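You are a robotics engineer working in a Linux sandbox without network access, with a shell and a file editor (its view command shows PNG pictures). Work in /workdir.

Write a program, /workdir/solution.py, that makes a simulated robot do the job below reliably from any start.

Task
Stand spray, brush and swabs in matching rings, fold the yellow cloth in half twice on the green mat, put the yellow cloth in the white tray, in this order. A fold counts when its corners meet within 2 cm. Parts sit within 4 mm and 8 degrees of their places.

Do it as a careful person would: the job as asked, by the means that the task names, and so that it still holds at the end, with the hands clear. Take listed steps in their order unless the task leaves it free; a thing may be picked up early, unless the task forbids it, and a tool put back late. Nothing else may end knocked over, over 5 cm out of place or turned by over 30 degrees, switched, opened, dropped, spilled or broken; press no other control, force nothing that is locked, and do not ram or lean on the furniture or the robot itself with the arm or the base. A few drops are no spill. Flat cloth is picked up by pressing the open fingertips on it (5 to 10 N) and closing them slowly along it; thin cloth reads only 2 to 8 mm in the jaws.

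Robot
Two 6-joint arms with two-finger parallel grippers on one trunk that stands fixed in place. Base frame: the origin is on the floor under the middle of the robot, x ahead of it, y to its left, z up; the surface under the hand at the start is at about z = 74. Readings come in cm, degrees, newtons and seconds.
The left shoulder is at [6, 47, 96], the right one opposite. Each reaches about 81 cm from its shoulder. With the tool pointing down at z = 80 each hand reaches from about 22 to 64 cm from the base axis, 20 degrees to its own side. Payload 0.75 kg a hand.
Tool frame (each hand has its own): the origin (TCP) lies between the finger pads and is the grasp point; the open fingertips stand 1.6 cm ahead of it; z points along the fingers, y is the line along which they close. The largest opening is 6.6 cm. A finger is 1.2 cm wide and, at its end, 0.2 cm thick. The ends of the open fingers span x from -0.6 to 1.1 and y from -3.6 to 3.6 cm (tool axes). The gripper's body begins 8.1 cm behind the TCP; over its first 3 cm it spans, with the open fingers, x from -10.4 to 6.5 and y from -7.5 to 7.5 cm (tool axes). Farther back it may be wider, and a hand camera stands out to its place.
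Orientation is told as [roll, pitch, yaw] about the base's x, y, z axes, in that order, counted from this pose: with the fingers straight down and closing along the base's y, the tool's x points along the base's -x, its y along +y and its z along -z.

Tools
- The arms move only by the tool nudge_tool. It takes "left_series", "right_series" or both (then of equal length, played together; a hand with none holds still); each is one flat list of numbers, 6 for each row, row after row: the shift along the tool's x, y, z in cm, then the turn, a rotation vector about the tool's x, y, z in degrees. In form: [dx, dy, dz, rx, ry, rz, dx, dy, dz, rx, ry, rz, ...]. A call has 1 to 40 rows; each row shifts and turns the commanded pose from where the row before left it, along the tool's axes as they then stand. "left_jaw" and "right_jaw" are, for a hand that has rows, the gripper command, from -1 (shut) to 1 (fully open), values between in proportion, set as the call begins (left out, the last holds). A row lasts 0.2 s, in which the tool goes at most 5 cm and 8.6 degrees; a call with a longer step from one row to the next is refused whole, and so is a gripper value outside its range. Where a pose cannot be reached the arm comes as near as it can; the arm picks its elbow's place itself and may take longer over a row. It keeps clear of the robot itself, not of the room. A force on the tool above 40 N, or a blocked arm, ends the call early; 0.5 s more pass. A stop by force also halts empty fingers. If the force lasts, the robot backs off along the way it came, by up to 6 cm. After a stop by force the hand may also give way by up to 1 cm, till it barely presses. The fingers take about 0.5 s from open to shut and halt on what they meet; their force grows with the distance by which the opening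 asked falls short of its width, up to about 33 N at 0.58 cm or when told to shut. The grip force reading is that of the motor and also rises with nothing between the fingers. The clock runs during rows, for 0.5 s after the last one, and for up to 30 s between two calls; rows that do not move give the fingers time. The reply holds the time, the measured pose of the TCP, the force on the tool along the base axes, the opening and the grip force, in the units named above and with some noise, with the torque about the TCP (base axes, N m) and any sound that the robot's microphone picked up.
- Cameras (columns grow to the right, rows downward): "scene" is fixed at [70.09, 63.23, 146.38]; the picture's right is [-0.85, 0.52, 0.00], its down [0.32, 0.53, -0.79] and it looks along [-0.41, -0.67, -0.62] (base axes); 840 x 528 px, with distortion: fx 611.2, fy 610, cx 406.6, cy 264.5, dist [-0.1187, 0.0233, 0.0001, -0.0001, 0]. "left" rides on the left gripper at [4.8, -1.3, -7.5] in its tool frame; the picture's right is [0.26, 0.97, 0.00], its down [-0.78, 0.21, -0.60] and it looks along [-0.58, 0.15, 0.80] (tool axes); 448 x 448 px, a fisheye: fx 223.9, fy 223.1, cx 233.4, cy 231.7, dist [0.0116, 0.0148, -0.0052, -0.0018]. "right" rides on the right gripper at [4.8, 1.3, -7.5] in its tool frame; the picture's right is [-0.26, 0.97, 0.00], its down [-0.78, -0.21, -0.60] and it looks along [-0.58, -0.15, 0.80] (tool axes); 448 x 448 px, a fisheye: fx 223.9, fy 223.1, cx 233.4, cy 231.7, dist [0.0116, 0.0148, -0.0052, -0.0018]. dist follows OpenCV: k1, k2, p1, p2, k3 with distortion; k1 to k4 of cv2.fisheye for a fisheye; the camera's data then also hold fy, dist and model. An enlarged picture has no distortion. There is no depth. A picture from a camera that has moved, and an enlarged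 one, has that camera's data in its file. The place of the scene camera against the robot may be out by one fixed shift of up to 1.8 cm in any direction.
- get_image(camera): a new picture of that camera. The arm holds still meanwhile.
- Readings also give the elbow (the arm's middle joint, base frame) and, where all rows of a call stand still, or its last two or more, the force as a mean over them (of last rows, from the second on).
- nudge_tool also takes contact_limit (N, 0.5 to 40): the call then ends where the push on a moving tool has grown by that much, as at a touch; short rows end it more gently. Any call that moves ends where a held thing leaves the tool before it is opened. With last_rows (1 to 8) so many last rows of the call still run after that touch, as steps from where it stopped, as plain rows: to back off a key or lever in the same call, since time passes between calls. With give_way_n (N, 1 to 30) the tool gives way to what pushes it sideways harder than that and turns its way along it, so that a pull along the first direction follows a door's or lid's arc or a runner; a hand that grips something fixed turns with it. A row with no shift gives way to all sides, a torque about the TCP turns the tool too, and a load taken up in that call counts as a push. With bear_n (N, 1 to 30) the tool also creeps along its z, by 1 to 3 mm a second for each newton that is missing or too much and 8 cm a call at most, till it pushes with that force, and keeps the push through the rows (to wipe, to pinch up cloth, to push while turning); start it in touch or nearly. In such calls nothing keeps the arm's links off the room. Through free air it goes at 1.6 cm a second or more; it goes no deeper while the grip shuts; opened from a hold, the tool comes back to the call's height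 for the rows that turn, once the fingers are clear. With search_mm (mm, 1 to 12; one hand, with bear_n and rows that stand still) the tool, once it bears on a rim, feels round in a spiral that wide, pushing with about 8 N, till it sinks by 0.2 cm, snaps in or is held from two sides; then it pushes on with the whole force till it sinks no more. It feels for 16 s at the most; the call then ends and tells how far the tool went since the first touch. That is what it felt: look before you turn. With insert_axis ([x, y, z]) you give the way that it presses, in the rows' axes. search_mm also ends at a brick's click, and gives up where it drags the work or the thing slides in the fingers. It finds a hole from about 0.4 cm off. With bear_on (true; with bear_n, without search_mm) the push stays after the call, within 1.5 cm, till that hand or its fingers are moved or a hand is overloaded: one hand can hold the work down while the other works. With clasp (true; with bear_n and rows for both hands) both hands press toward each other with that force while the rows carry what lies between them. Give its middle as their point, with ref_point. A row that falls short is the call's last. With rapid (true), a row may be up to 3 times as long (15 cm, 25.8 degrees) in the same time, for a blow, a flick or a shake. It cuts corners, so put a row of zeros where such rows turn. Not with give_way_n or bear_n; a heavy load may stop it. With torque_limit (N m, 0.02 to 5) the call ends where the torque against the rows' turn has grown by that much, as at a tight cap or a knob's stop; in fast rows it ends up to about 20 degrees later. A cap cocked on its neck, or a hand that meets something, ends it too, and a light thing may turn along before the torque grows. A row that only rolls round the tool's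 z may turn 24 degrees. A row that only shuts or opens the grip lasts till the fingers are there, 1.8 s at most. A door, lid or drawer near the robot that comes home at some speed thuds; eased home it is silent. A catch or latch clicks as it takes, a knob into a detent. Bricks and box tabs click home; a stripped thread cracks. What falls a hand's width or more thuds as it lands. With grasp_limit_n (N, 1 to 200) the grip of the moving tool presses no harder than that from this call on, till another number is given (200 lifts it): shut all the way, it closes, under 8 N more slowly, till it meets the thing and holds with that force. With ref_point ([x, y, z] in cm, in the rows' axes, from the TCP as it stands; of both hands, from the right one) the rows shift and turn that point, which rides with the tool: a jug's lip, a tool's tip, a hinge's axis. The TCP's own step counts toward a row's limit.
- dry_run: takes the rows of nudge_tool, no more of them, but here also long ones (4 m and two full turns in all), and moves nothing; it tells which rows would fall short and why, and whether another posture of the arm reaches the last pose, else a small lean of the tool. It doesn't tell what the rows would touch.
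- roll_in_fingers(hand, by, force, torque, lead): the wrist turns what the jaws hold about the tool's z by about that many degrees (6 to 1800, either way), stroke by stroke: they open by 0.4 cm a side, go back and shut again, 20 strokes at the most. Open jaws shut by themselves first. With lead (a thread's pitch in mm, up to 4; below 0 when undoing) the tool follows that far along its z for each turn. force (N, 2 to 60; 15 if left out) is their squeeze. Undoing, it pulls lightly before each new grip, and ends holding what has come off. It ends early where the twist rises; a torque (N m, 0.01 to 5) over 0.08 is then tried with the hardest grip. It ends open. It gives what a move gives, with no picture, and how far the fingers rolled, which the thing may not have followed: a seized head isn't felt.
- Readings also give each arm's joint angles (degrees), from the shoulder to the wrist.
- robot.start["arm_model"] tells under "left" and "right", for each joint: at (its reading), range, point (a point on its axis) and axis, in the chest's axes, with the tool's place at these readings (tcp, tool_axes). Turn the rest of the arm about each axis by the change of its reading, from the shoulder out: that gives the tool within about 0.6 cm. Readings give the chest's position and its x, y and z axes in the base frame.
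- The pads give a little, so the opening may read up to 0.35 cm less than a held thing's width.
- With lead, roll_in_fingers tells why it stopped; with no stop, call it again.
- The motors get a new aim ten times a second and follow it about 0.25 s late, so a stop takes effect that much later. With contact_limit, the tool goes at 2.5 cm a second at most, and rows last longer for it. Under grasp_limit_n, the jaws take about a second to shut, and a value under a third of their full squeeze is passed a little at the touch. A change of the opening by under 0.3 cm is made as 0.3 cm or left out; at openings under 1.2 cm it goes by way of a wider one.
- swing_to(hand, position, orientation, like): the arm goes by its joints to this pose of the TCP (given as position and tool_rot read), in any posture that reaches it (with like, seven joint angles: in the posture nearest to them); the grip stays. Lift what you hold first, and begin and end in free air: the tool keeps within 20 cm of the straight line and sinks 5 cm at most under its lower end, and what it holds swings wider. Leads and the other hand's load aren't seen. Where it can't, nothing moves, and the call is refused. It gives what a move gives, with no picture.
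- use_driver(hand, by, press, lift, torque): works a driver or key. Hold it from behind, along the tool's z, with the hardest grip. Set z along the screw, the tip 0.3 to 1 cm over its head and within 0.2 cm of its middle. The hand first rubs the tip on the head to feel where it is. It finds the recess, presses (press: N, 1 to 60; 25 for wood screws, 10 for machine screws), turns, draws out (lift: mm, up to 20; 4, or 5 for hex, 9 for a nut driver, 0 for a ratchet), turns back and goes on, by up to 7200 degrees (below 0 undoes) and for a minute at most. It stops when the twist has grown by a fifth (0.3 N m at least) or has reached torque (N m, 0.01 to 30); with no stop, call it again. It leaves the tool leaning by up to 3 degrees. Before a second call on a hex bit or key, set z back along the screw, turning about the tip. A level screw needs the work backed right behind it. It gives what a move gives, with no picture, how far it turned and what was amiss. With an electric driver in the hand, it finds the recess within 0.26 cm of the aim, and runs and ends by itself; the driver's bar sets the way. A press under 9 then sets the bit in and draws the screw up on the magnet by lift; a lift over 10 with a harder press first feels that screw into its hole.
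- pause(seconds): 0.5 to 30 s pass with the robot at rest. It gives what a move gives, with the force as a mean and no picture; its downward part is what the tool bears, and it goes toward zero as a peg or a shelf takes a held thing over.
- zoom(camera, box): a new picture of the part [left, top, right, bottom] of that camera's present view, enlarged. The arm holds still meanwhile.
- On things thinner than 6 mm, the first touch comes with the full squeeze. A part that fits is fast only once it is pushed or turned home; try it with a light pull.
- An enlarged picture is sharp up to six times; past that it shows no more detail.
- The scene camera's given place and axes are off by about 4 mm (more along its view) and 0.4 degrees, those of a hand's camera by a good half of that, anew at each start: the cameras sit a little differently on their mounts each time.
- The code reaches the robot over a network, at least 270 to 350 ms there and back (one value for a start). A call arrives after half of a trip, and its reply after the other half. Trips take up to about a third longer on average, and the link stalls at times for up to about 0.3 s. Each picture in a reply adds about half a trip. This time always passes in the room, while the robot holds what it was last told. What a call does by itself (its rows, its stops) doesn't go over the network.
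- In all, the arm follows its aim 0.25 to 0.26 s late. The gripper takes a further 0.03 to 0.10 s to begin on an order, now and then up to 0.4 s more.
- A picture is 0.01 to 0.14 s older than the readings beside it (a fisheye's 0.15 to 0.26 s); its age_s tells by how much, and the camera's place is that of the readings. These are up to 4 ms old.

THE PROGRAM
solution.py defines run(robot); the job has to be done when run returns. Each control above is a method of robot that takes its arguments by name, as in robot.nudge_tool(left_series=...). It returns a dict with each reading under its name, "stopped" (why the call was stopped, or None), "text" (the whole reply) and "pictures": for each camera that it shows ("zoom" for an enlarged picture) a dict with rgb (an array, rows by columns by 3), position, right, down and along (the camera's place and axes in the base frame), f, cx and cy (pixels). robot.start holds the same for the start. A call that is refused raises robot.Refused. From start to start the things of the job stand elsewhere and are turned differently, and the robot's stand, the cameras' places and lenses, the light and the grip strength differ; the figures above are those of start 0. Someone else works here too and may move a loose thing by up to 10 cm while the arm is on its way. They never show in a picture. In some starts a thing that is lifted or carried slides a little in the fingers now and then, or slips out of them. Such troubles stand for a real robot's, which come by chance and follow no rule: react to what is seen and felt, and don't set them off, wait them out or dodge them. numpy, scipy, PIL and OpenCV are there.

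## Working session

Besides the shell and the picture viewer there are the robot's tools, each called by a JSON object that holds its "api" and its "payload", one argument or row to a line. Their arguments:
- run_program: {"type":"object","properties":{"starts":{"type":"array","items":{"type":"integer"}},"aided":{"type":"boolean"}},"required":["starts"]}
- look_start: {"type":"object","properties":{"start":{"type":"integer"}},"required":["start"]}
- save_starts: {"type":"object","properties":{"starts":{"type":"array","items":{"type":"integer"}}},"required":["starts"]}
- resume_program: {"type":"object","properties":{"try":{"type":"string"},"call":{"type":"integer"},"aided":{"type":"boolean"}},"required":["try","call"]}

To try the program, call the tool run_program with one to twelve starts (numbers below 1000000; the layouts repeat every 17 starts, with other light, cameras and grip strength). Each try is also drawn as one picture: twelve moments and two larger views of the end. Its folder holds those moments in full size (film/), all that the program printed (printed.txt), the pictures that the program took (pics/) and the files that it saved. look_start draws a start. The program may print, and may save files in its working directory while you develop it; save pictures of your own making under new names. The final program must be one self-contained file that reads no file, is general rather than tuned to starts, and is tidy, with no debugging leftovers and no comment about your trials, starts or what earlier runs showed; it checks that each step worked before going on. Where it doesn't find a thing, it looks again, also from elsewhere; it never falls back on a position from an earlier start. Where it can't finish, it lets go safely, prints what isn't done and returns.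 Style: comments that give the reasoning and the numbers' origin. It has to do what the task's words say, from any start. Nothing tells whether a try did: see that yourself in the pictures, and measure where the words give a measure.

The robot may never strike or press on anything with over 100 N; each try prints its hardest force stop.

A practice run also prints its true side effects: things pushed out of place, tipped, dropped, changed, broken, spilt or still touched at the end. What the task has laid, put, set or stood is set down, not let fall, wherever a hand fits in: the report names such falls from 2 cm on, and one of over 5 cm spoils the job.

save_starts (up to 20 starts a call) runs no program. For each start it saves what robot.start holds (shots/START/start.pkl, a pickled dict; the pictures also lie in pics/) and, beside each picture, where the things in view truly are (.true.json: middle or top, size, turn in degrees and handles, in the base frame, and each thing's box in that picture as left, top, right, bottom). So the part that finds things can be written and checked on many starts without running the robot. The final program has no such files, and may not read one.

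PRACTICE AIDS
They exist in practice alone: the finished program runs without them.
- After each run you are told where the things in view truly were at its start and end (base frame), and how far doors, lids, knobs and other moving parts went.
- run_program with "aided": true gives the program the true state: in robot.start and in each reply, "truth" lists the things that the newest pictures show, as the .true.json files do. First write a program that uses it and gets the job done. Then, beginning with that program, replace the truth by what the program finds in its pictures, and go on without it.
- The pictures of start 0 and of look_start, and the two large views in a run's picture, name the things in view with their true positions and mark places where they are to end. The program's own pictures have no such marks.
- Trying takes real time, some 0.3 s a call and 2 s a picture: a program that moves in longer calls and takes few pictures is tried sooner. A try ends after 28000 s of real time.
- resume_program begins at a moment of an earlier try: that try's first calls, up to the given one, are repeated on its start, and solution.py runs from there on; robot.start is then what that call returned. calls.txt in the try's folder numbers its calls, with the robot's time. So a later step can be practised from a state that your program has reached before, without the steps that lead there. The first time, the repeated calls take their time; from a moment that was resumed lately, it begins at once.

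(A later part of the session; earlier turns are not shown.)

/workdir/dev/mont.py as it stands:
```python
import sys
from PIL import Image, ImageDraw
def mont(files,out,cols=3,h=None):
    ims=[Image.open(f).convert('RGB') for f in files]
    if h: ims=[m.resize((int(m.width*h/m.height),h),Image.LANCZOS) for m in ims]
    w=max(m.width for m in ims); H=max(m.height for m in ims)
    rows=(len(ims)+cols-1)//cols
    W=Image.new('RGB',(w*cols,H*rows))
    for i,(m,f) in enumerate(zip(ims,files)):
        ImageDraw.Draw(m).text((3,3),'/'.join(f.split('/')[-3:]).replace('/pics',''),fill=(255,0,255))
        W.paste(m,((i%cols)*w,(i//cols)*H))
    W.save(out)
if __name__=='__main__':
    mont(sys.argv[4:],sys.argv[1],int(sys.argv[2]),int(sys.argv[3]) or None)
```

View /tmp/a.png

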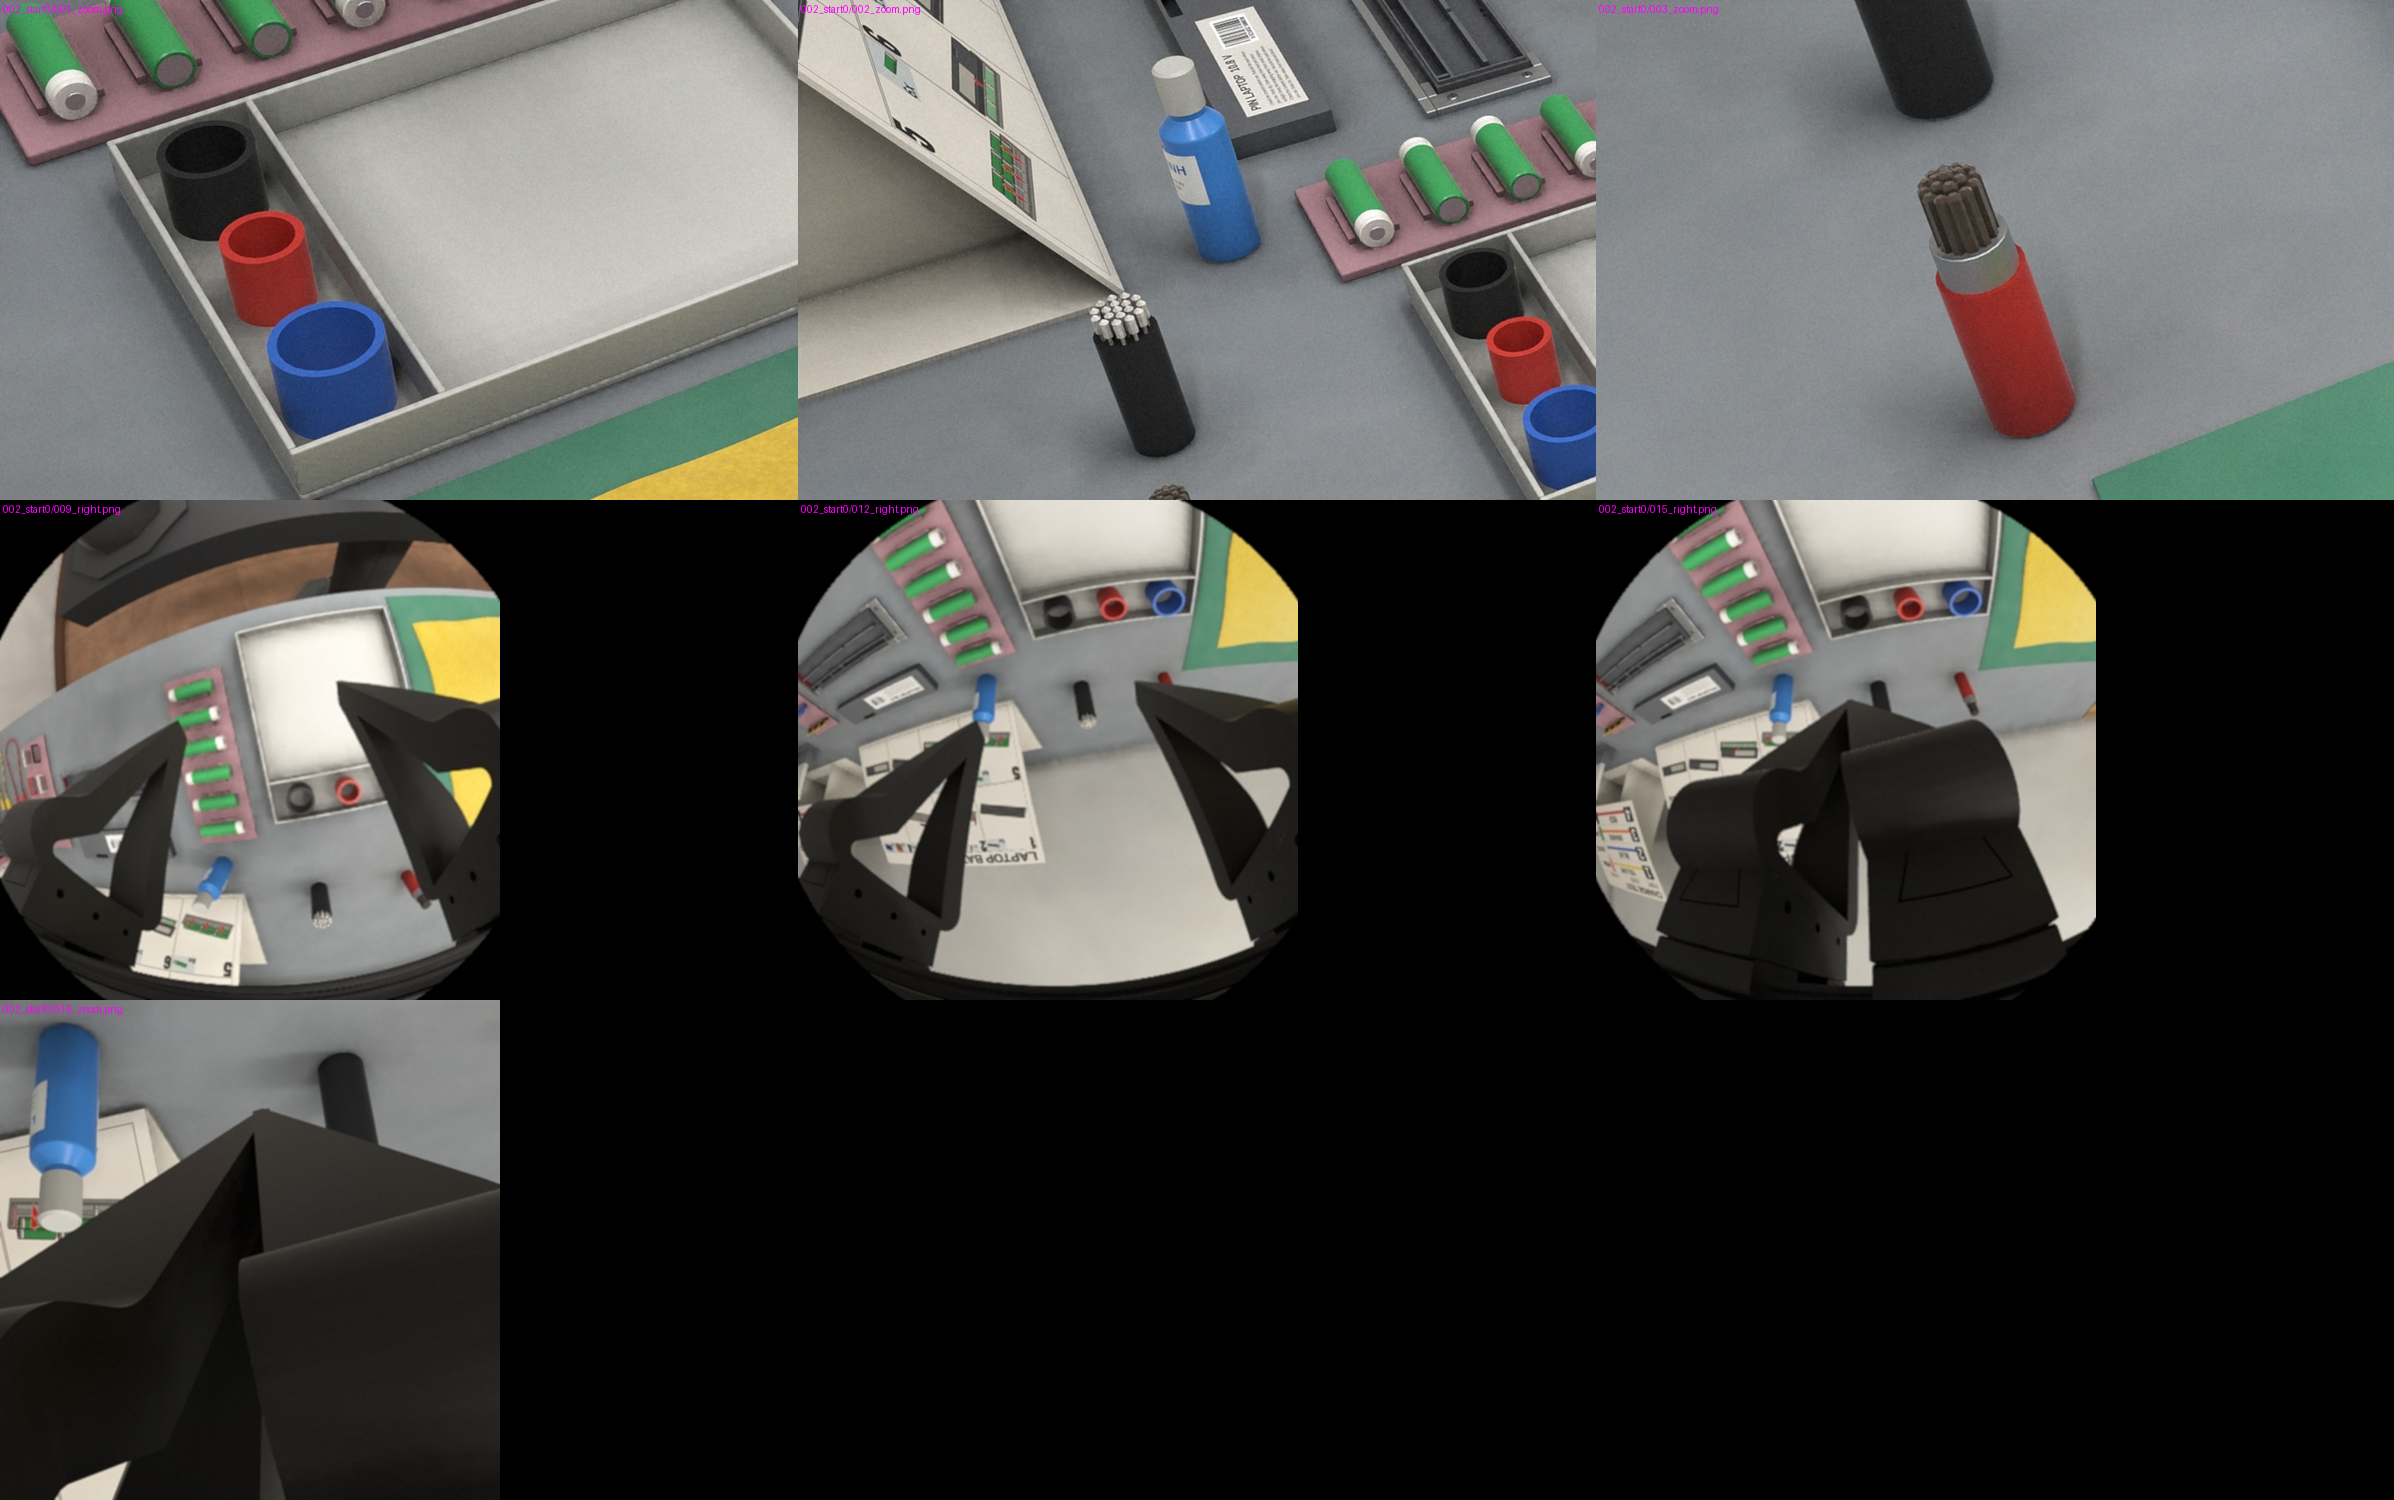

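```bash
cd /workdir; cat > dev/lib0.py <<'E'
import numpy as np, pickle, time, os, cv2
from scipy.spatial.transform import Rotation as Rot, Slerp
R0=np.diag([-1.,1,-1])
H=('left','right')
SH={'left':np.array([6,47,96.]),'right':np.array([6,-47,96.])}
np.set_printoptions(precision=2,suppress=True,linewidth=160)
def rz(a): return Rot.from_euler('z',a,degrees=True).as_matrix()
def rv(v): return Rot.from_rotvec(v,degrees=True).as_matrix()
def logr(R): return Rot.from_matrix(R).as_rotvec(degrees=True)
def ori(yaw,tilt=0,az=None):
    """tool turned by yaw about vertical, then fingers leaning by tilt toward azimuth az"""
    if az is None: az=yaw
    ax=np.array([np.sin(np.radians(az)),-np.cos(np.radians(az)),0])
    return rv(ax*tilt)@rz(yaw)@R0
def project(c,P):
    P=np.atleast_2d(P)-np.array(c['position']); X=P@np.array([c['right'],c['down'],c['along']]).T
    m=c.get('model'); fy=c.get('fy',c['f'])
    if m=='fisheye':
        r=np.hypot(X[:,0],X[:,1])+1e-9; t=np.arctan2(r,X[:,2]); k=c['dist']
        s=t*(1+k[0]*t**2+k[1]*t**4+k[2]*t**6+k[3]*t**8)/r; x=X[:,0]*s; y=X[:,1]*s
    else:
        x=X[:,0]/X[:,2]; y=X[:,1]/X[:,2]
        if m=='radial':
            k1,k2,p1,p2,k3=c['dist']; r2=x*x+y*y; s=1+k1*r2+k2*r2**2+k3*r2**3
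            x,y=x*s+2*p1*x*y+p2*(r2+2*x*x), y*s+p1*(r2+2*y*y)+2*p2*x*y
    return np.c_[c['f']*x+c['cx'],fy*y+c['cy']]
class B:
    def __init__(s,robot):
        s.r=robot; s.last=robot.start; s.log=[]; s.truth={}; s.scene=robot.start.get('pictures',{}).get('scene')
        s.note(robot.start,'start')
        s.cmd={h:s.pose(h) for h in H}
    def note(s,r,what):
        if 'left_position' in r: s.last=r
        for t in r.get('truth',[]) or []:
            s.truth[t['name']+('_top' if 'top' in t else '')]=t
        s.log.append((what,{k:(v if k!='pictures' else {c:{a:b for a,b in p.items() if a!='rgb'} for c,p in v.items()}) for k,v in r.items()}))
        return r
    def pose(s,h):
        return np.array(s.last[h+'_position'],float),Rot.from_euler('xyz',s.last[h+'_tool_rot'],degrees=True).as_matrix()@R0
    def show(s,tag,hs=H):
        r=s.last
        for h in hs: print(f"{tag} t={r['clock']} {h[0]} p={r[h+'_position']} rot={r[h+'_tool_rot']} F={r[h+'_wrist_force']} gap={r[h+'_finger_gap']} gf={r[h+'_gripper_force']} cmd={s.cmd[h][0]} stop={r['stopped']}")
    def path(s,paths,jaw={},step=3.0,astep=7.0,hold=0,**kw):
        """paths: hand -> list of (p,R) absolute commanded waypoints; same count for both"""
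        rows={h:[] for h in paths}; cur={h:s.cmd[h] for h in paths}
        for k in range(len(next(iter(paths.values())))):
            n=1
            for h in paths:
                p,R=paths[h][k]
                n=max(n,int(np.ceil(np.linalg.norm(p-cur[h][0])/step)),int(np.ceil(np.linalg.norm(logr(cur[h][1].T@R))/astep)))
            for h in paths:
                p,R=paths[h][k]; p0,Rr=cur[h]; w=logr(Rr.T@R)/n
                for i in range(n):
                    rows[h].append(list(Rr.T@(p-p0)/n)+list(w)); Rr=Rr@rv(w)
                cur[h]=(np.array(p,float),R)
        for h in paths: rows[h]+= [[0]*6]*hold
        N=len(next(iter(rows.values())))
        for i in range(0,N,40):
            a={h+'_series':[round(float(x),4) for r in rows[h][i:i+40] for x in r] for h in paths}
            a.update({h+'_jaw':float(np.clip(jaw[h]/6.6*2-1,-1,1)) for h in jaw})
            r=s.note(s.r.nudge_tool(**a,**kw),'nudge')
            if r['stopped']: print('STOP',r['stopped']); break
        s.cmd.update(cur)
        return r
    def go(s,tg,fix=1,tol=0.15,**kw):
        r=s.path({h:[t] for h,t in tg.items()},**kw)
        for _ in range(fix):
            e={h:tg[h][0]-s.pose(h)[0] for h in tg}
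            if max(np.linalg.norm(x) for x in e.values())<tol: break
            r=s.path({h:[(s.cmd[h][0]+e[h],tg[h][1]@s.pose(h)[1].T@s.cmd[h][1])] for h in tg},hold=1)
        return r
    def rel(s,d,**kw):
        return s.path({h:[(s.cmd[h][0]+np.array(v,float),s.cmd[h][1])] for h,v in d.items()},**kw)
    def still(s,hs,n=2,jaw={},**kw):
        return s.path({h:[s.cmd[h]] for h in hs},jaw=jaw,hold=n-1,**kw)
    def img(s,c):
        r=s.note(s.r.get_image(camera=c),'img'); p=r['pictures'][c]
        if c=='scene': s.scene=p
        return p
    def zoom_at(s,P,half=8):
        if s.scene is None: s.img('scene')
        u=project(s.scene,P)[0]; d=np.linalg.norm(np.array(P)-s.scene['position']); a=half*s.scene['f']/d
        b=[max(0,u[0]-a*1.59),max(0,u[1]-a),min(840,u[0]+a*1.59),min(528,u[1]+a)]
        return s.note(s.r.zoom(camera='scene',box=[int(x) for x in b]),'zoom')['pictures']['zoom']
    def cloth(s,tag=''):
        t=s.truth['yellow cloth']; c=np.array(t['own_corners']); print(tag,'cloth',c.tolist(),'open',t['lies_open'],'top',t['top_z']); return c
    def save(s): pickle.dump(s.log,open('log.pkl','wb'))
def run(robot):
    b=B(robot)
    try: exp(b)
    finally: b.save()
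E
cat > dev/e1.py <<'E'
def exp(b):
    c=b.cloth(); # NL, NR, FR, FL
    u=(c[3]-c[0]+c[2]-c[1]); u/=np.linalg.norm(u); v=np.cross([0,0,1],u); yaw=np.degrees(np.arctan2(u[1],u[0]))
    g={'left':c[0]+1.5*u-2.5*v,'right':c[1]+1.5*u+2.5*v}
    up=np.array([0,0,1.])
    b.go({h:(g[h]+up*12,ori(yaw)) for h in H},jaw={h:4.0 for h in H},fix=0); b.show('above')
    b.img('left'); b.img('right')
    b.go({h:(g[h]+up*3,ori(yaw)) for h in H},fix=2); b.show('near')
    b.zoom_at(c[0]); b.zoom_at(c[1]); b.img('left'); b.img('right')
    r=b.still(H,n=15,bear_n=7); b.show('bear'); print(r['text'])
    b.zoom_at(c[0]); b.zoom_at(c[1])
    r=b.still(H,n=10,bear_n=7,jaw={h:0 for h in H},grasp_limit_n=200); b.show('shut'); print(r['text'])
    b.zoom_at(c[0]); b.zoom_at(c[1]); b.cloth()
    b.rel({h:up*5 for h in H},step=1); b.show('lift')
    b.zoom_at(c[0]); b.zoom_at(c[1]); b.img('left'); b.img('right'); b.cloth()
E
cat > dev/mk.sh <<'E'
#!/bin/bash
cd /workdir/dev; cat "$@" > ../solution.py; python3 -m py_compile ../solution.py && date
E
chmod +x dev/mk.sh; dev/mk.sh lib0.py e1.py
```

```text
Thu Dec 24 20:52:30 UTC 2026
```

{"api": "run_program", "payload": {
  "starts": [0],
  "aided": true
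}}

```text
start 0: the program ran to its end; ended at 23 s after 21 calls; force stops 0; side effects: none; picture: runs/003_start0/film.png
truly, at the start (base frame, cm): screen spray middle [61.4, -45.0, 79.6], turned 40.0 degrees; dust brush middle [69.0, -16.5, 78.2], turned 88.0 degrees; swab tube middle [67.9, -31.0, 78.0], turned -88.0 degrees; yellow cloth middle [46.0, 7.0, 74.3], its own corners [[27.6, 22.0, 74.3], [31.1, -10.2, 74.3], [63.3, -7.4, 74.3], [59.8, 24.8, 74.3]], 100% lying open; green mat top [47.3, 8.0, 74.2], turned 90.0 degrees; white tray top [39.1, -25.0, 74.4], turned 90.0 degrees; battery cell middle [34.8, -43.0, 75.5], turned -90.0 degrees; battery cell middle [38.8, -43.0, 75.5], turned 90.0 degrees; white tray middle [41.8, -25.0, 75.7], turned -90.0 degrees; battery cell middle [42.8, -43.0, 75.5], turned 90.0 degrees; battery cell middle [46.8, -43.0, 75.5], turned -90.0 degrees; cell rest middle [44.8, -43.0, 74.5], turned -90.0 degrees; battery cell middle [50.8, -43.0, 75.5], turned -90.0 degrees; battery cell middle [54.8, -43.0, 75.5], turned 90.0 degrees; lower battery shell middle [44.8, -64.0, 74.6], turned -90.0 degrees
truly, at the end (base frame, cm): screen spray middle [61.4, -45.0, 79.6], turned 40.0 degrees; dust brush middle [69.0, -16.5, 78.2], turned 88.0 degrees; swab tube middle [67.9, -31.0, 78.0], turned -88.0 degrees; yellow cloth middle [45.9, 6.9, 74.3], its own corners [[27.4, 21.6, 74.3], [31.1, -10.4, 74.3], [63.2, -7.4, 74.3], [59.6, 24.8, 74.3]], 100% lying open; green mat top [47.3, 8.0, 74.2], turned 90.0 degrees; white tray top [39.1, -25.0, 74.4], turned 90.0 degrees; white tray middle [41.8, -25.0, 75.7], turned -90.0 degrees; battery cell middle [34.8, -43.0, 75.5], turned -90.0 degrees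; battery cell middle [38.8, -43.0, 75.5], turned 90.0 degrees; battery cell middle [42.8, -43.0, 75.5], turned 90.0 degrees; cell rest middle [44.8, -43.0, 74.5], turned -90.0 degrees; battery cell middle [46.8, -43.0, 75.5], turned -90.0 degrees; battery cell middle [50.8, -43.0, 75.5], turned -90.0 degrees; battery cell middle [54.8, -43.0, 75.5], turned 90.0 degrees; port board middle [48.8, 58.8, 75.6], turned -90.0 degrees
 19.66, 76.11]
left_tool_rot: [0.1, 0.1, 5.0]
left_wrist_force: [0.2, 0.5, 6.3]
left_mean force: [-0.73, 1.54, 8.5]
left_wrist_torque: [-0.21, -0.03, -0.01]
left_finger_gap: 3.99
left_gripper_force: 0.1
left_joint angles: [49.5, 25.8, 0.0, 118.4, 0.1, 36.0, 54.5]
left_elbow: [17.99, 32.99, 120.4]
right_position: [32.23, -7.64, 75.92]
right_tool_rot: [-0.1, 0.3, 5.3]
right_wrist_force: [0.9, -1.1, 5.6]
right_mean force: [-1.25, -2.93, 8.45]
right_wrist_torque: [0.24, -0.06, -0.03]
right_finger_gap: 3.97
right_gripper_force: 0.1
right_joint angles: [56.3, 40.8, 0.0, 88.3, 0.2, 51.2, 50.8]
right_elbow: [19.38, -27.0, 114.8]
left joints allow a turn about the tool's z of: [230.0, -120.0]
right joints allow a turn about the tool's z of: [120.0, -220.0]
chest position: [-0.01, -0.01, 95.99]
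chest axes: [[1.0, 0.0, 0.0002], [0.0, 1.0, 0.0001], [-0.0002, -0.0001, 1.0]]
shut t=18.1 l p=[29.31, 19.64, 76.01] rot=[0.1, -0.1, 5.0] F=[-1.1, 0.6, 9.7] gap=0.0 gf=25.7 cmd=[29.02 20.02 76.63] stop=None
shut t=18.1 r p=[32.17, -7.48, 75.93] rot=[0.1, 0.2, 5.4] F=[-0.3, 1.4, 5.7] gap=0.0 gf=26.1 cmd=[31.93 -7.63 76.78] stop=None
clock: 18.1
left_position: [29.31, 19.64, 76.01]
left_tool_rot: [0.1, -0.1, 5.0]
left_wrist_force: [-1.1, 0.6, 9.7]
left_mean force: [-0.23, 0.65, 10.56]
left_wrist_torque: [0.17, 0.14, -0.03]
left_finger_gap: 0.0
left_gripper_force: 25.7
left_joint angles: [49.6, 25.9, 0.0, 118.4, -0.2, 35.7, 54.7]
left_elbow: [18.01, 32.9, 120.41]
right_position: [32.17, -7.48, 75.93]
right_tool_rot: [0.1, 0.2, 5.4]
right_wrist_force: [-0.3, 1.4, 5.7]
right_mean force: [-1.46, -1.62, 10.91]
right_wrist_torque: [0.09, -0.09, 0.03]
right_finger_gap: 0.0
right_gripper_force: 26.1
right_joint angles: [56.4, 40.8, 0.0, 88.3, 0.3, 50.9, 50.8]
right_elbow: [19.29, -26.9, 114.81]
left joints allow a turn about the tool's z of: [230.0, -120.0]
right joints allow a turn about the tool's z of: [120.0, -220.0]
chest position: [-0.02, -0.0, 95.99]
chest axes: [[1.0, 0.0, 0.0002], [0.0, 1.0, 0.0], [-0.0002, 0.0, 1.0]]
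 cloth [[27.5, 21.5, 74.3], [31.1, -10.2, 74.3], [63.3, -7.4, 74.3], [59.6, 24.8, 74.3]] open 1.0 top 74.5
lift t=21.0 l p=[28.79, 20.3, 79.55] rot=[1.6, 0.9, 5.1] F=[0.0, -0.1, -3.2] gap=0.0 gf=25.5 cmd=[29.02 20.02 81.63] stop=None
lift t=21.0 r p=[31.6, -8.29, 78.99] rot=[-1.9, 1.8, 5.4] F=[0.6, 0.9, -2.7] gap=0.0 gf=26.0 cmd=[31.93 -7.63 81.78] stop=None
 cloth [[27.4, 21.6, 74.3], [31.1, -10.4, 74.3], [63.2, -7.4, 74.3], [59.6, 24.8, 74.3]] open 1.0 top 74.5
```

```bash
cd /workdir; R=runs/003_start0; grep -E '^(above|near|bear|shut|lift|STOP)' $R/printed.txt; P=$R/pics; python3 dev/mont.py /tmp/a.png 4 330 $(ls $P/*.png | grep -v /000)
```

```text
above t=2.5 l p=[29.28, 19.62, 85.97] rot=[0.4, 0.6, 4.8] F=[2.9, -3.2, -0.8] gap=4.01 gf=0.0 cmd=[29.31 19.64 86.3 ] stop=None
above t=2.5 r p=[32.39, -8.03, 86.47] rot=[-0.2, -0.2, 4.8] F=[-2.7, -5.6, -0.4] gap=4.01 gf=0.2 cmd=[32.38 -7.58 86.3 ] stop=None
near t=7.3 l p=[29.31, 19.64, 77.04] rot=[0.1, 0.1, 5.1] F=[-0.2, 0.4, 0.2] gap=4.01 gf=0.1 cmd=[29.02 20.02 76.63] stop=None
near t=7.3 r p=[32.28, -7.63, 77.06] rot=[-0.1, 0.2, 5.2] F=[-0.5, -1.4, 0.7] gap=4.01 gf=0.1 cmd=[31.93 -7.63 76.78] stop=None
bear t=13.2 l p=[29.29, 19.66, 76.11] rot=[0.1, 0.1, 5.0] F=[0.2, 0.5, 6.3] gap=3.99 gf=0.1 cmd=[29.02 20.02 76.63] stop=None
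bear t=13.2 r p=[32.23, -7.64, 75.92] rot=[-0.1, 0.3, 5.3] F=[0.9, -1.1, 5.6] gap=3.97 gf=0.1 cmd=[31.93 -7.63 76.78] stop=None
shut t=18.1 l p=[29.31, 19.64, 76.01] rot=[0.1, -0.1, 5.0] F=[-1.1, 0.6, 9.7] gap=0.0 gf=25.7 cmd=[29.02 20.02 76.63] stop=None
shut t=18.1 r p=[32.17, -7.48, 75.93] rot=[0.1, 0.2, 5.4] F=[-0.3, 1.4, 5.7] gap=0.0 gf=26.1 cmd=[31.93 -7.63 76.78] stop=None
lift t=21.0 l p=[28.79, 20.3, 79.55] rot=[1.6, 0.9, 5.1] F=[0.0, -0.1, -3.2] gap=0.0 gf=25.5 cmd=[29.02 20.02 81.63] stop=None
lift t=21.0 r p=[31.6, -8.29, 78.99] rot=[-1.9, 1.8, 5.4] F=[0.6, 0.9, -2.7] gap=0.0 gf=26.0 cmd=[31.93 -7.63 81.78] stop=None
```

View /tmp/a.png

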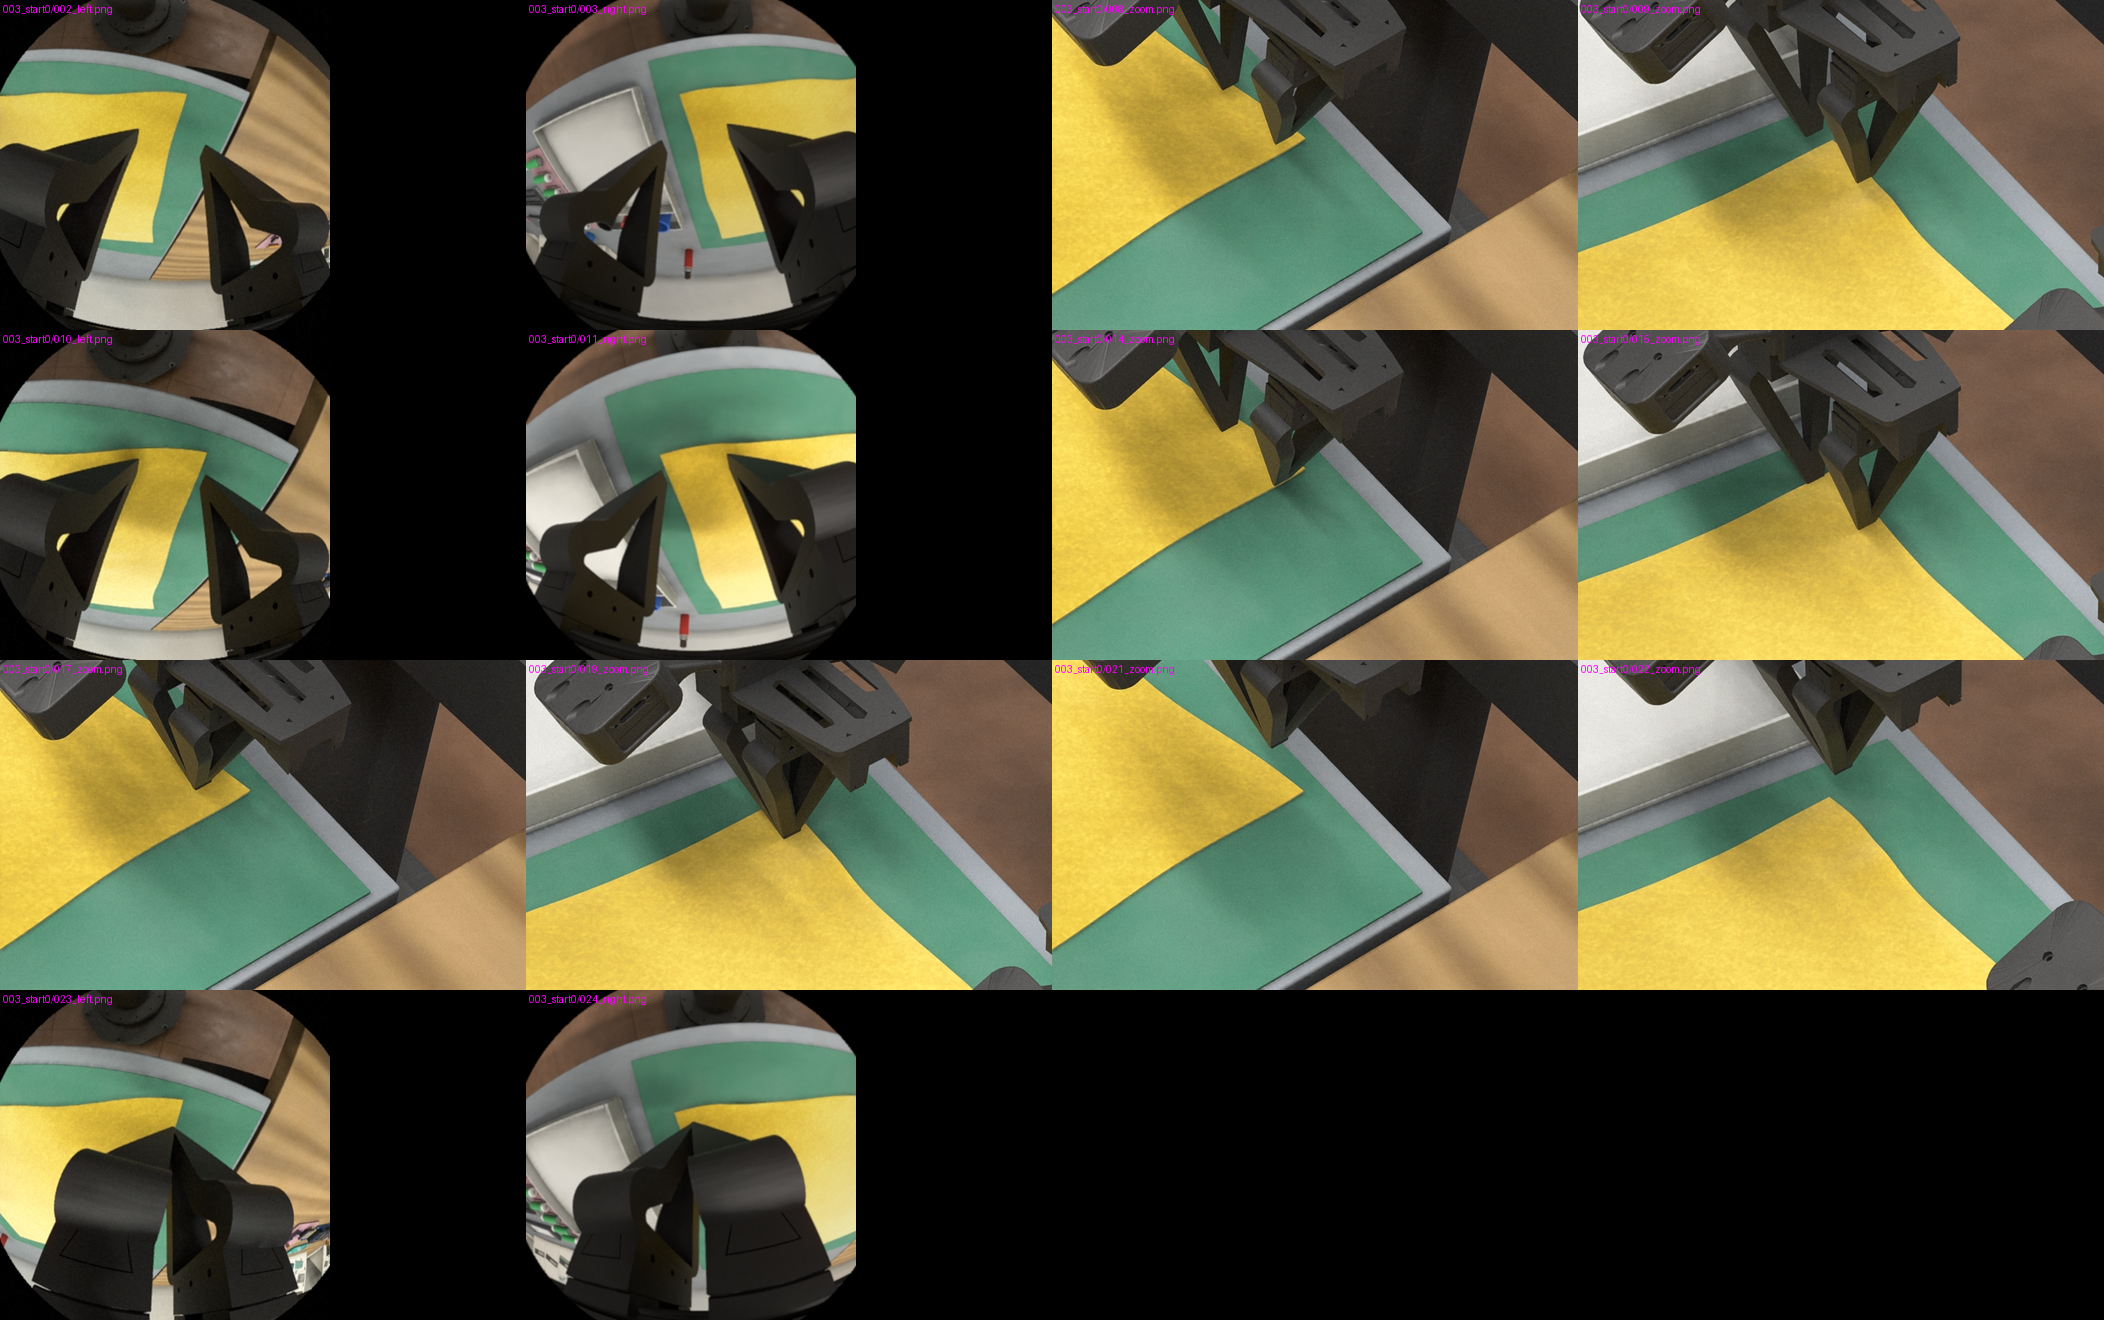

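```bash
cd /workdir; R=runs/003_start0; python3 - <<'E'
import pickle
for w,r in pickle.load(open('runs/003_start0/log.pkl','rb')):
    if w=='nudge': print(r['clock'],r['left_position'],r['left_tool_rot'],r['right_position'],r['right_tool_rot'],[k for k in r if not k.startswith(('left','right','chest'))])
E
grep -v -E '^(left|right|chest|clock)' $R/printed.txt | head -30; cat $R/calls.txt;  P=$R/pics; python3 dev/mont.py /tmp/a.png 2 0 $P/014_zoom.png $P/015_zoom.png $P/017_zoom.png $P/019_zoom.png
```

```text
2.5 [29.28, 19.62, 85.97] [0.4, 0.6, 4.8] [32.39, -8.03, 86.47] [-0.2, -0.2, 4.8] ['stopped', 'text', 'clock', 'truth', 'pictures']
4.9 [29.58, 19.27, 78.21] [-0.9, -0.3, 4.9] [32.69, -7.5, 77.97] [0.2, -0.5, 4.8] ['stopped', 'text', 'clock', 'truth', 'pictures']
6.1 [29.33, 19.63, 77.06] [0.0, 0.1, 5.1] [32.51, -7.61, 77.15] [0.0, -0.3, 4.9] ['stopped', 'text', 'clock', 'truth', 'pictures']
7.3 [29.31, 19.64, 77.04] [0.1, 0.1, 5.1] [32.28, -7.63, 77.06] [-0.1, 0.2, 5.2] ['stopped', 'text', 'clock', 'truth', 'pictures']
13.2 [29.29, 19.66, 76.11] [0.1, 0.1, 5.0] [32.23, -7.64, 75.92] [-0.1, 0.3, 5.3] ['stopped', 'text', 'clock', 'truth', 'pictures']
18.1 [29.31, 19.64, 76.01] [0.1, -0.1, 5.0] [32.17, -7.48, 75.93] [0.1, 0.2, 5.4] ['stopped', 'text', 'clock', 'truth', 'pictures']
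21.0 [28.79, 20.3, 79.55] [1.6, 0.9, 5.1] [31.6, -8.29, 78.99] [-1.9, 1.8, 5.4] ['stopped', 'text', 'clock', 'truth', 'pictures']
 cloth [[27.6, 22.0, 74.3], [31.1, -10.2, 74.3], [63.3, -7.4, 74.3], [59.8, 24.8, 74.3]] open 1.0 top 74.5
above t=2.5 l p=[29.28, 19.62, 85.97] rot=[0.4, 0.6, 4.8] F=[2.9, -3.2, -0.8] gap=4.01 gf=0.0 cmd=[29.31 19.64 86.3 ] stop=None
above t=2.5 r p=[32.39, -8.03, 86.47] rot=[-0.2, -0.2, 4.8] F=[-2.7, -5.6, -0.4] gap=4.01 gf=0.2 cmd=[32.38 -7.58 86.3 ] stop=None
near t=7.3 l p=[29.31, 19.64, 77.04] rot=[0.1, 0.1, 5.1] F=[-0.2, 0.4, 0.2] gap=4.01 gf=0.1 cmd=[29.02 20.02 76.63] stop=None
near t=7.3 r p=[32.28, -7.63, 77.06] rot=[-0.1, 0.2, 5.2] F=[-0.5, -1.4, 0.7] gap=4.01 gf=0.1 cmd=[31.93 -7.63 76.78] stop=None
bear t=13.2 l p=[29.29, 19.66, 76.11] rot=[0.1, 0.1, 5.0] F=[0.2, 0.5, 6.3] gap=3.99 gf=0.1 cmd=[29.02 20.02 76.63] stop=None
bear t=13.2 r p=[32.23, -7.64, 75.92] rot=[-0.1, 0.3, 5.3] F=[0.9, -1.1, 5.6] gap=3.97 gf=0.1 cmd=[31.93 -7.63 76.78] stop=None
shut t=18.1 l p=[29.31, 19.64, 76.01] rot=[0.1, -0.1, 5.0] F=[-1.1, 0.6, 9.7] gap=0.0 gf=25.7 cmd=[29.02 20.02 76.63] stop=None
shut t=18.1 r p=[32.17, -7.48, 75.93] rot=[0.1, 0.2, 5.4] F=[-0.3, 1.4, 5.7] gap=0.0 gf=26.1 cmd=[31.93 -7.63 76.78] stop=None
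 cloth [[27.5, 21.5, 74.3], [31.1, -10.2, 74.3], [63.3, -7.4, 74.3], [59.6, 24.8, 74.3]] open 1.0 top 74.5
lift t=21.0 l p=[28.79, 20.3, 79.55] rot=[1.6, 0.9, 5.1] F=[0.0, -0.1, -3.2] gap=0.0 gf=25.5 cmd=[29.02 20.02 81.63] stop=None
lift t=21.0 r p=[31.6, -8.29, 78.99] rot=[-1.9, 1.8, 5.4] F=[0.6, 0.9, -2.7] gap=0.0 gf=26.0 cmd=[31.93 -7.63 81.78] stop=None
 cloth [[27.4, 21.6, 74.3], [31.1, -10.4, 74.3], [63.2, -7.4, 74.3], [59.6, 24.8, 74.3]] open 1.0 top 74.5
1 2.5 s nudge_tool
2 2.8 s get_image
3 3.3 s get_image
4 4.9 s nudge_tool
5 6.1 s nudge_tool
6 7.3 s nudge_tool
7 7.7 s zoom
8 8.2 s zoom
9 8.7 s get_image
10 9.2 s get_image
11 13.2 s nudge_tool
12 13.6 s zoom
13 14.1 s zoom
14 18.1 s nudge_tool
15 18.5 s zoom
16 19.0 s zoom
17 21.0 s nudge_tool
18 21.3 s zoom
19 21.9 s zoom
20 22.4 s get_image
21 23.0 s get_image
```

View /tmp/a.png

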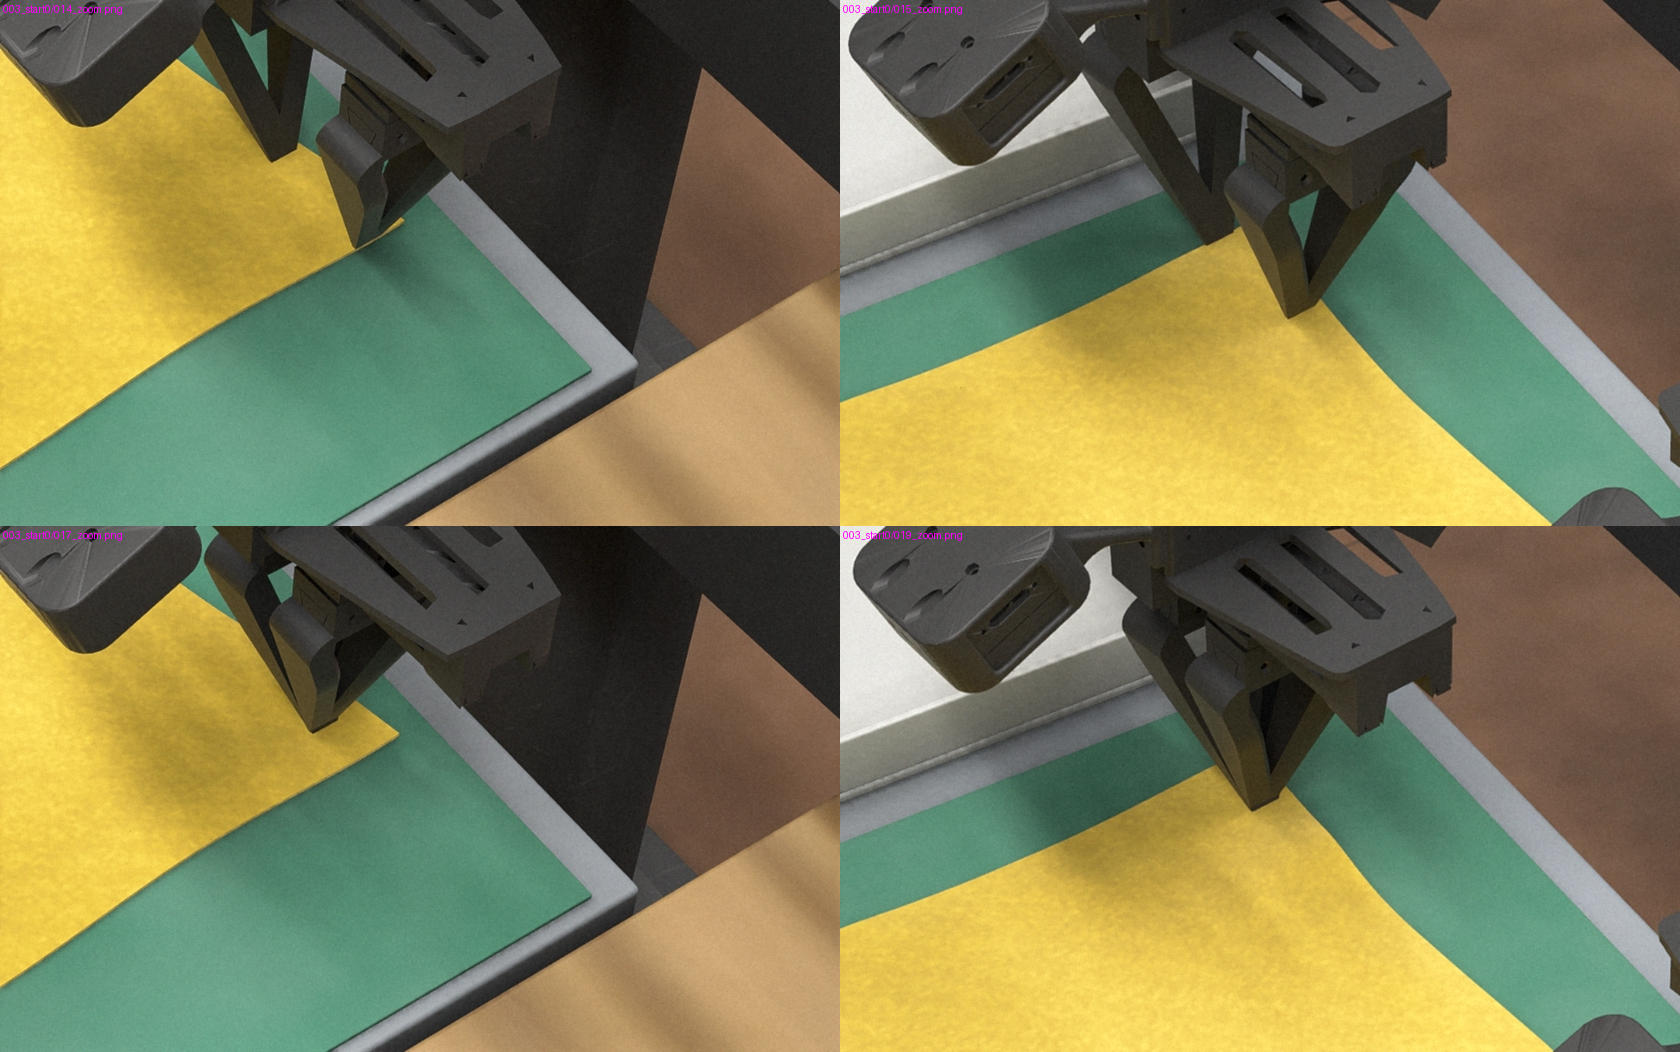

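```bash
cd /workdir; cat > dev/e2.py <<'E'
up=np.array([0,0,1.])
def frame(c):
    u=(c[3]-c[0]+c[2]-c[1]); u/=np.linalg.norm(u); v=np.cross([0,0,1],u); return u,v,np.degrees(np.arctan2(u[1],u[0]))
def exp(b):
    c=b.cloth(); u,v,yaw=frame(c)
    g={'left':c[0]+2*u-4.2*v,'right':c[1]+2*u+4.2*v}
    for mode in ['limit','steps']:
        b.go({h:(g[h]+up*3,ori(yaw)) for h in H},jaw={h:6.6 for h in H},fix=1); b.show('near')
        r=b.still(H,n=15,bear_n=7); b.show('bear')
        if mode=='limit':
            r=b.still(H,n=12,bear_n=7,jaw={h:0 for h in H},grasp_limit_n=7); b.show('shut')
            r=b.still(H,n=2,jaw={h:0 for h in H},grasp_limit_n=200); b.show('shut')
        else:
            for w in [5.5,4.5,3.5,2.5,1.5,0]:
                r=b.still(H,n=2,bear_n=7,jaw={h:w for h in H}); b.show('step')
                if w in(4.5,2.5): b.zoom_at(g['left'],5)
        b.zoom_at(g['left'],5); b.zoom_at(g['right'],5); b.cloth()
        b.rel({h:up*6 for h in H},step=1); b.show('lift')
        b.zoom_at(g['left']+2*up); b.zoom_at(g['right']+2*up); b.img('left'); b.cloth()
        b.rel({h:up*-4 for h in H},step=1); b.still(H,n=3,jaw={h:6.6 for h in H});b.rel({h:up*4 for h in H},step=1)
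        b.zoom_at(g['left']); b.zoom_at(g['right']); c=b.cloth()
        g={h:g[h]+u*8 for h in H}
E
dev/mk.sh lib0.py e2.py
cat > dev/v.sh <<'E'
#!/bin/bash
# usage: v.sh [cols] [height] [rundir]: montage of the latest run's pictures
cd /workdir; R=${3:-$(ls -d runs/*/ | sort | tail -1)}; echo $R; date
python3 dev/mont.py /tmp/a.png ${1:-4} ${2:-300} $(ls $R/pics/*.png | grep -v /000_)
cut -c1-220 $R/printed.txt
E
chmod +x dev/v.sh
```

```text
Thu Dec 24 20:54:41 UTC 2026
```

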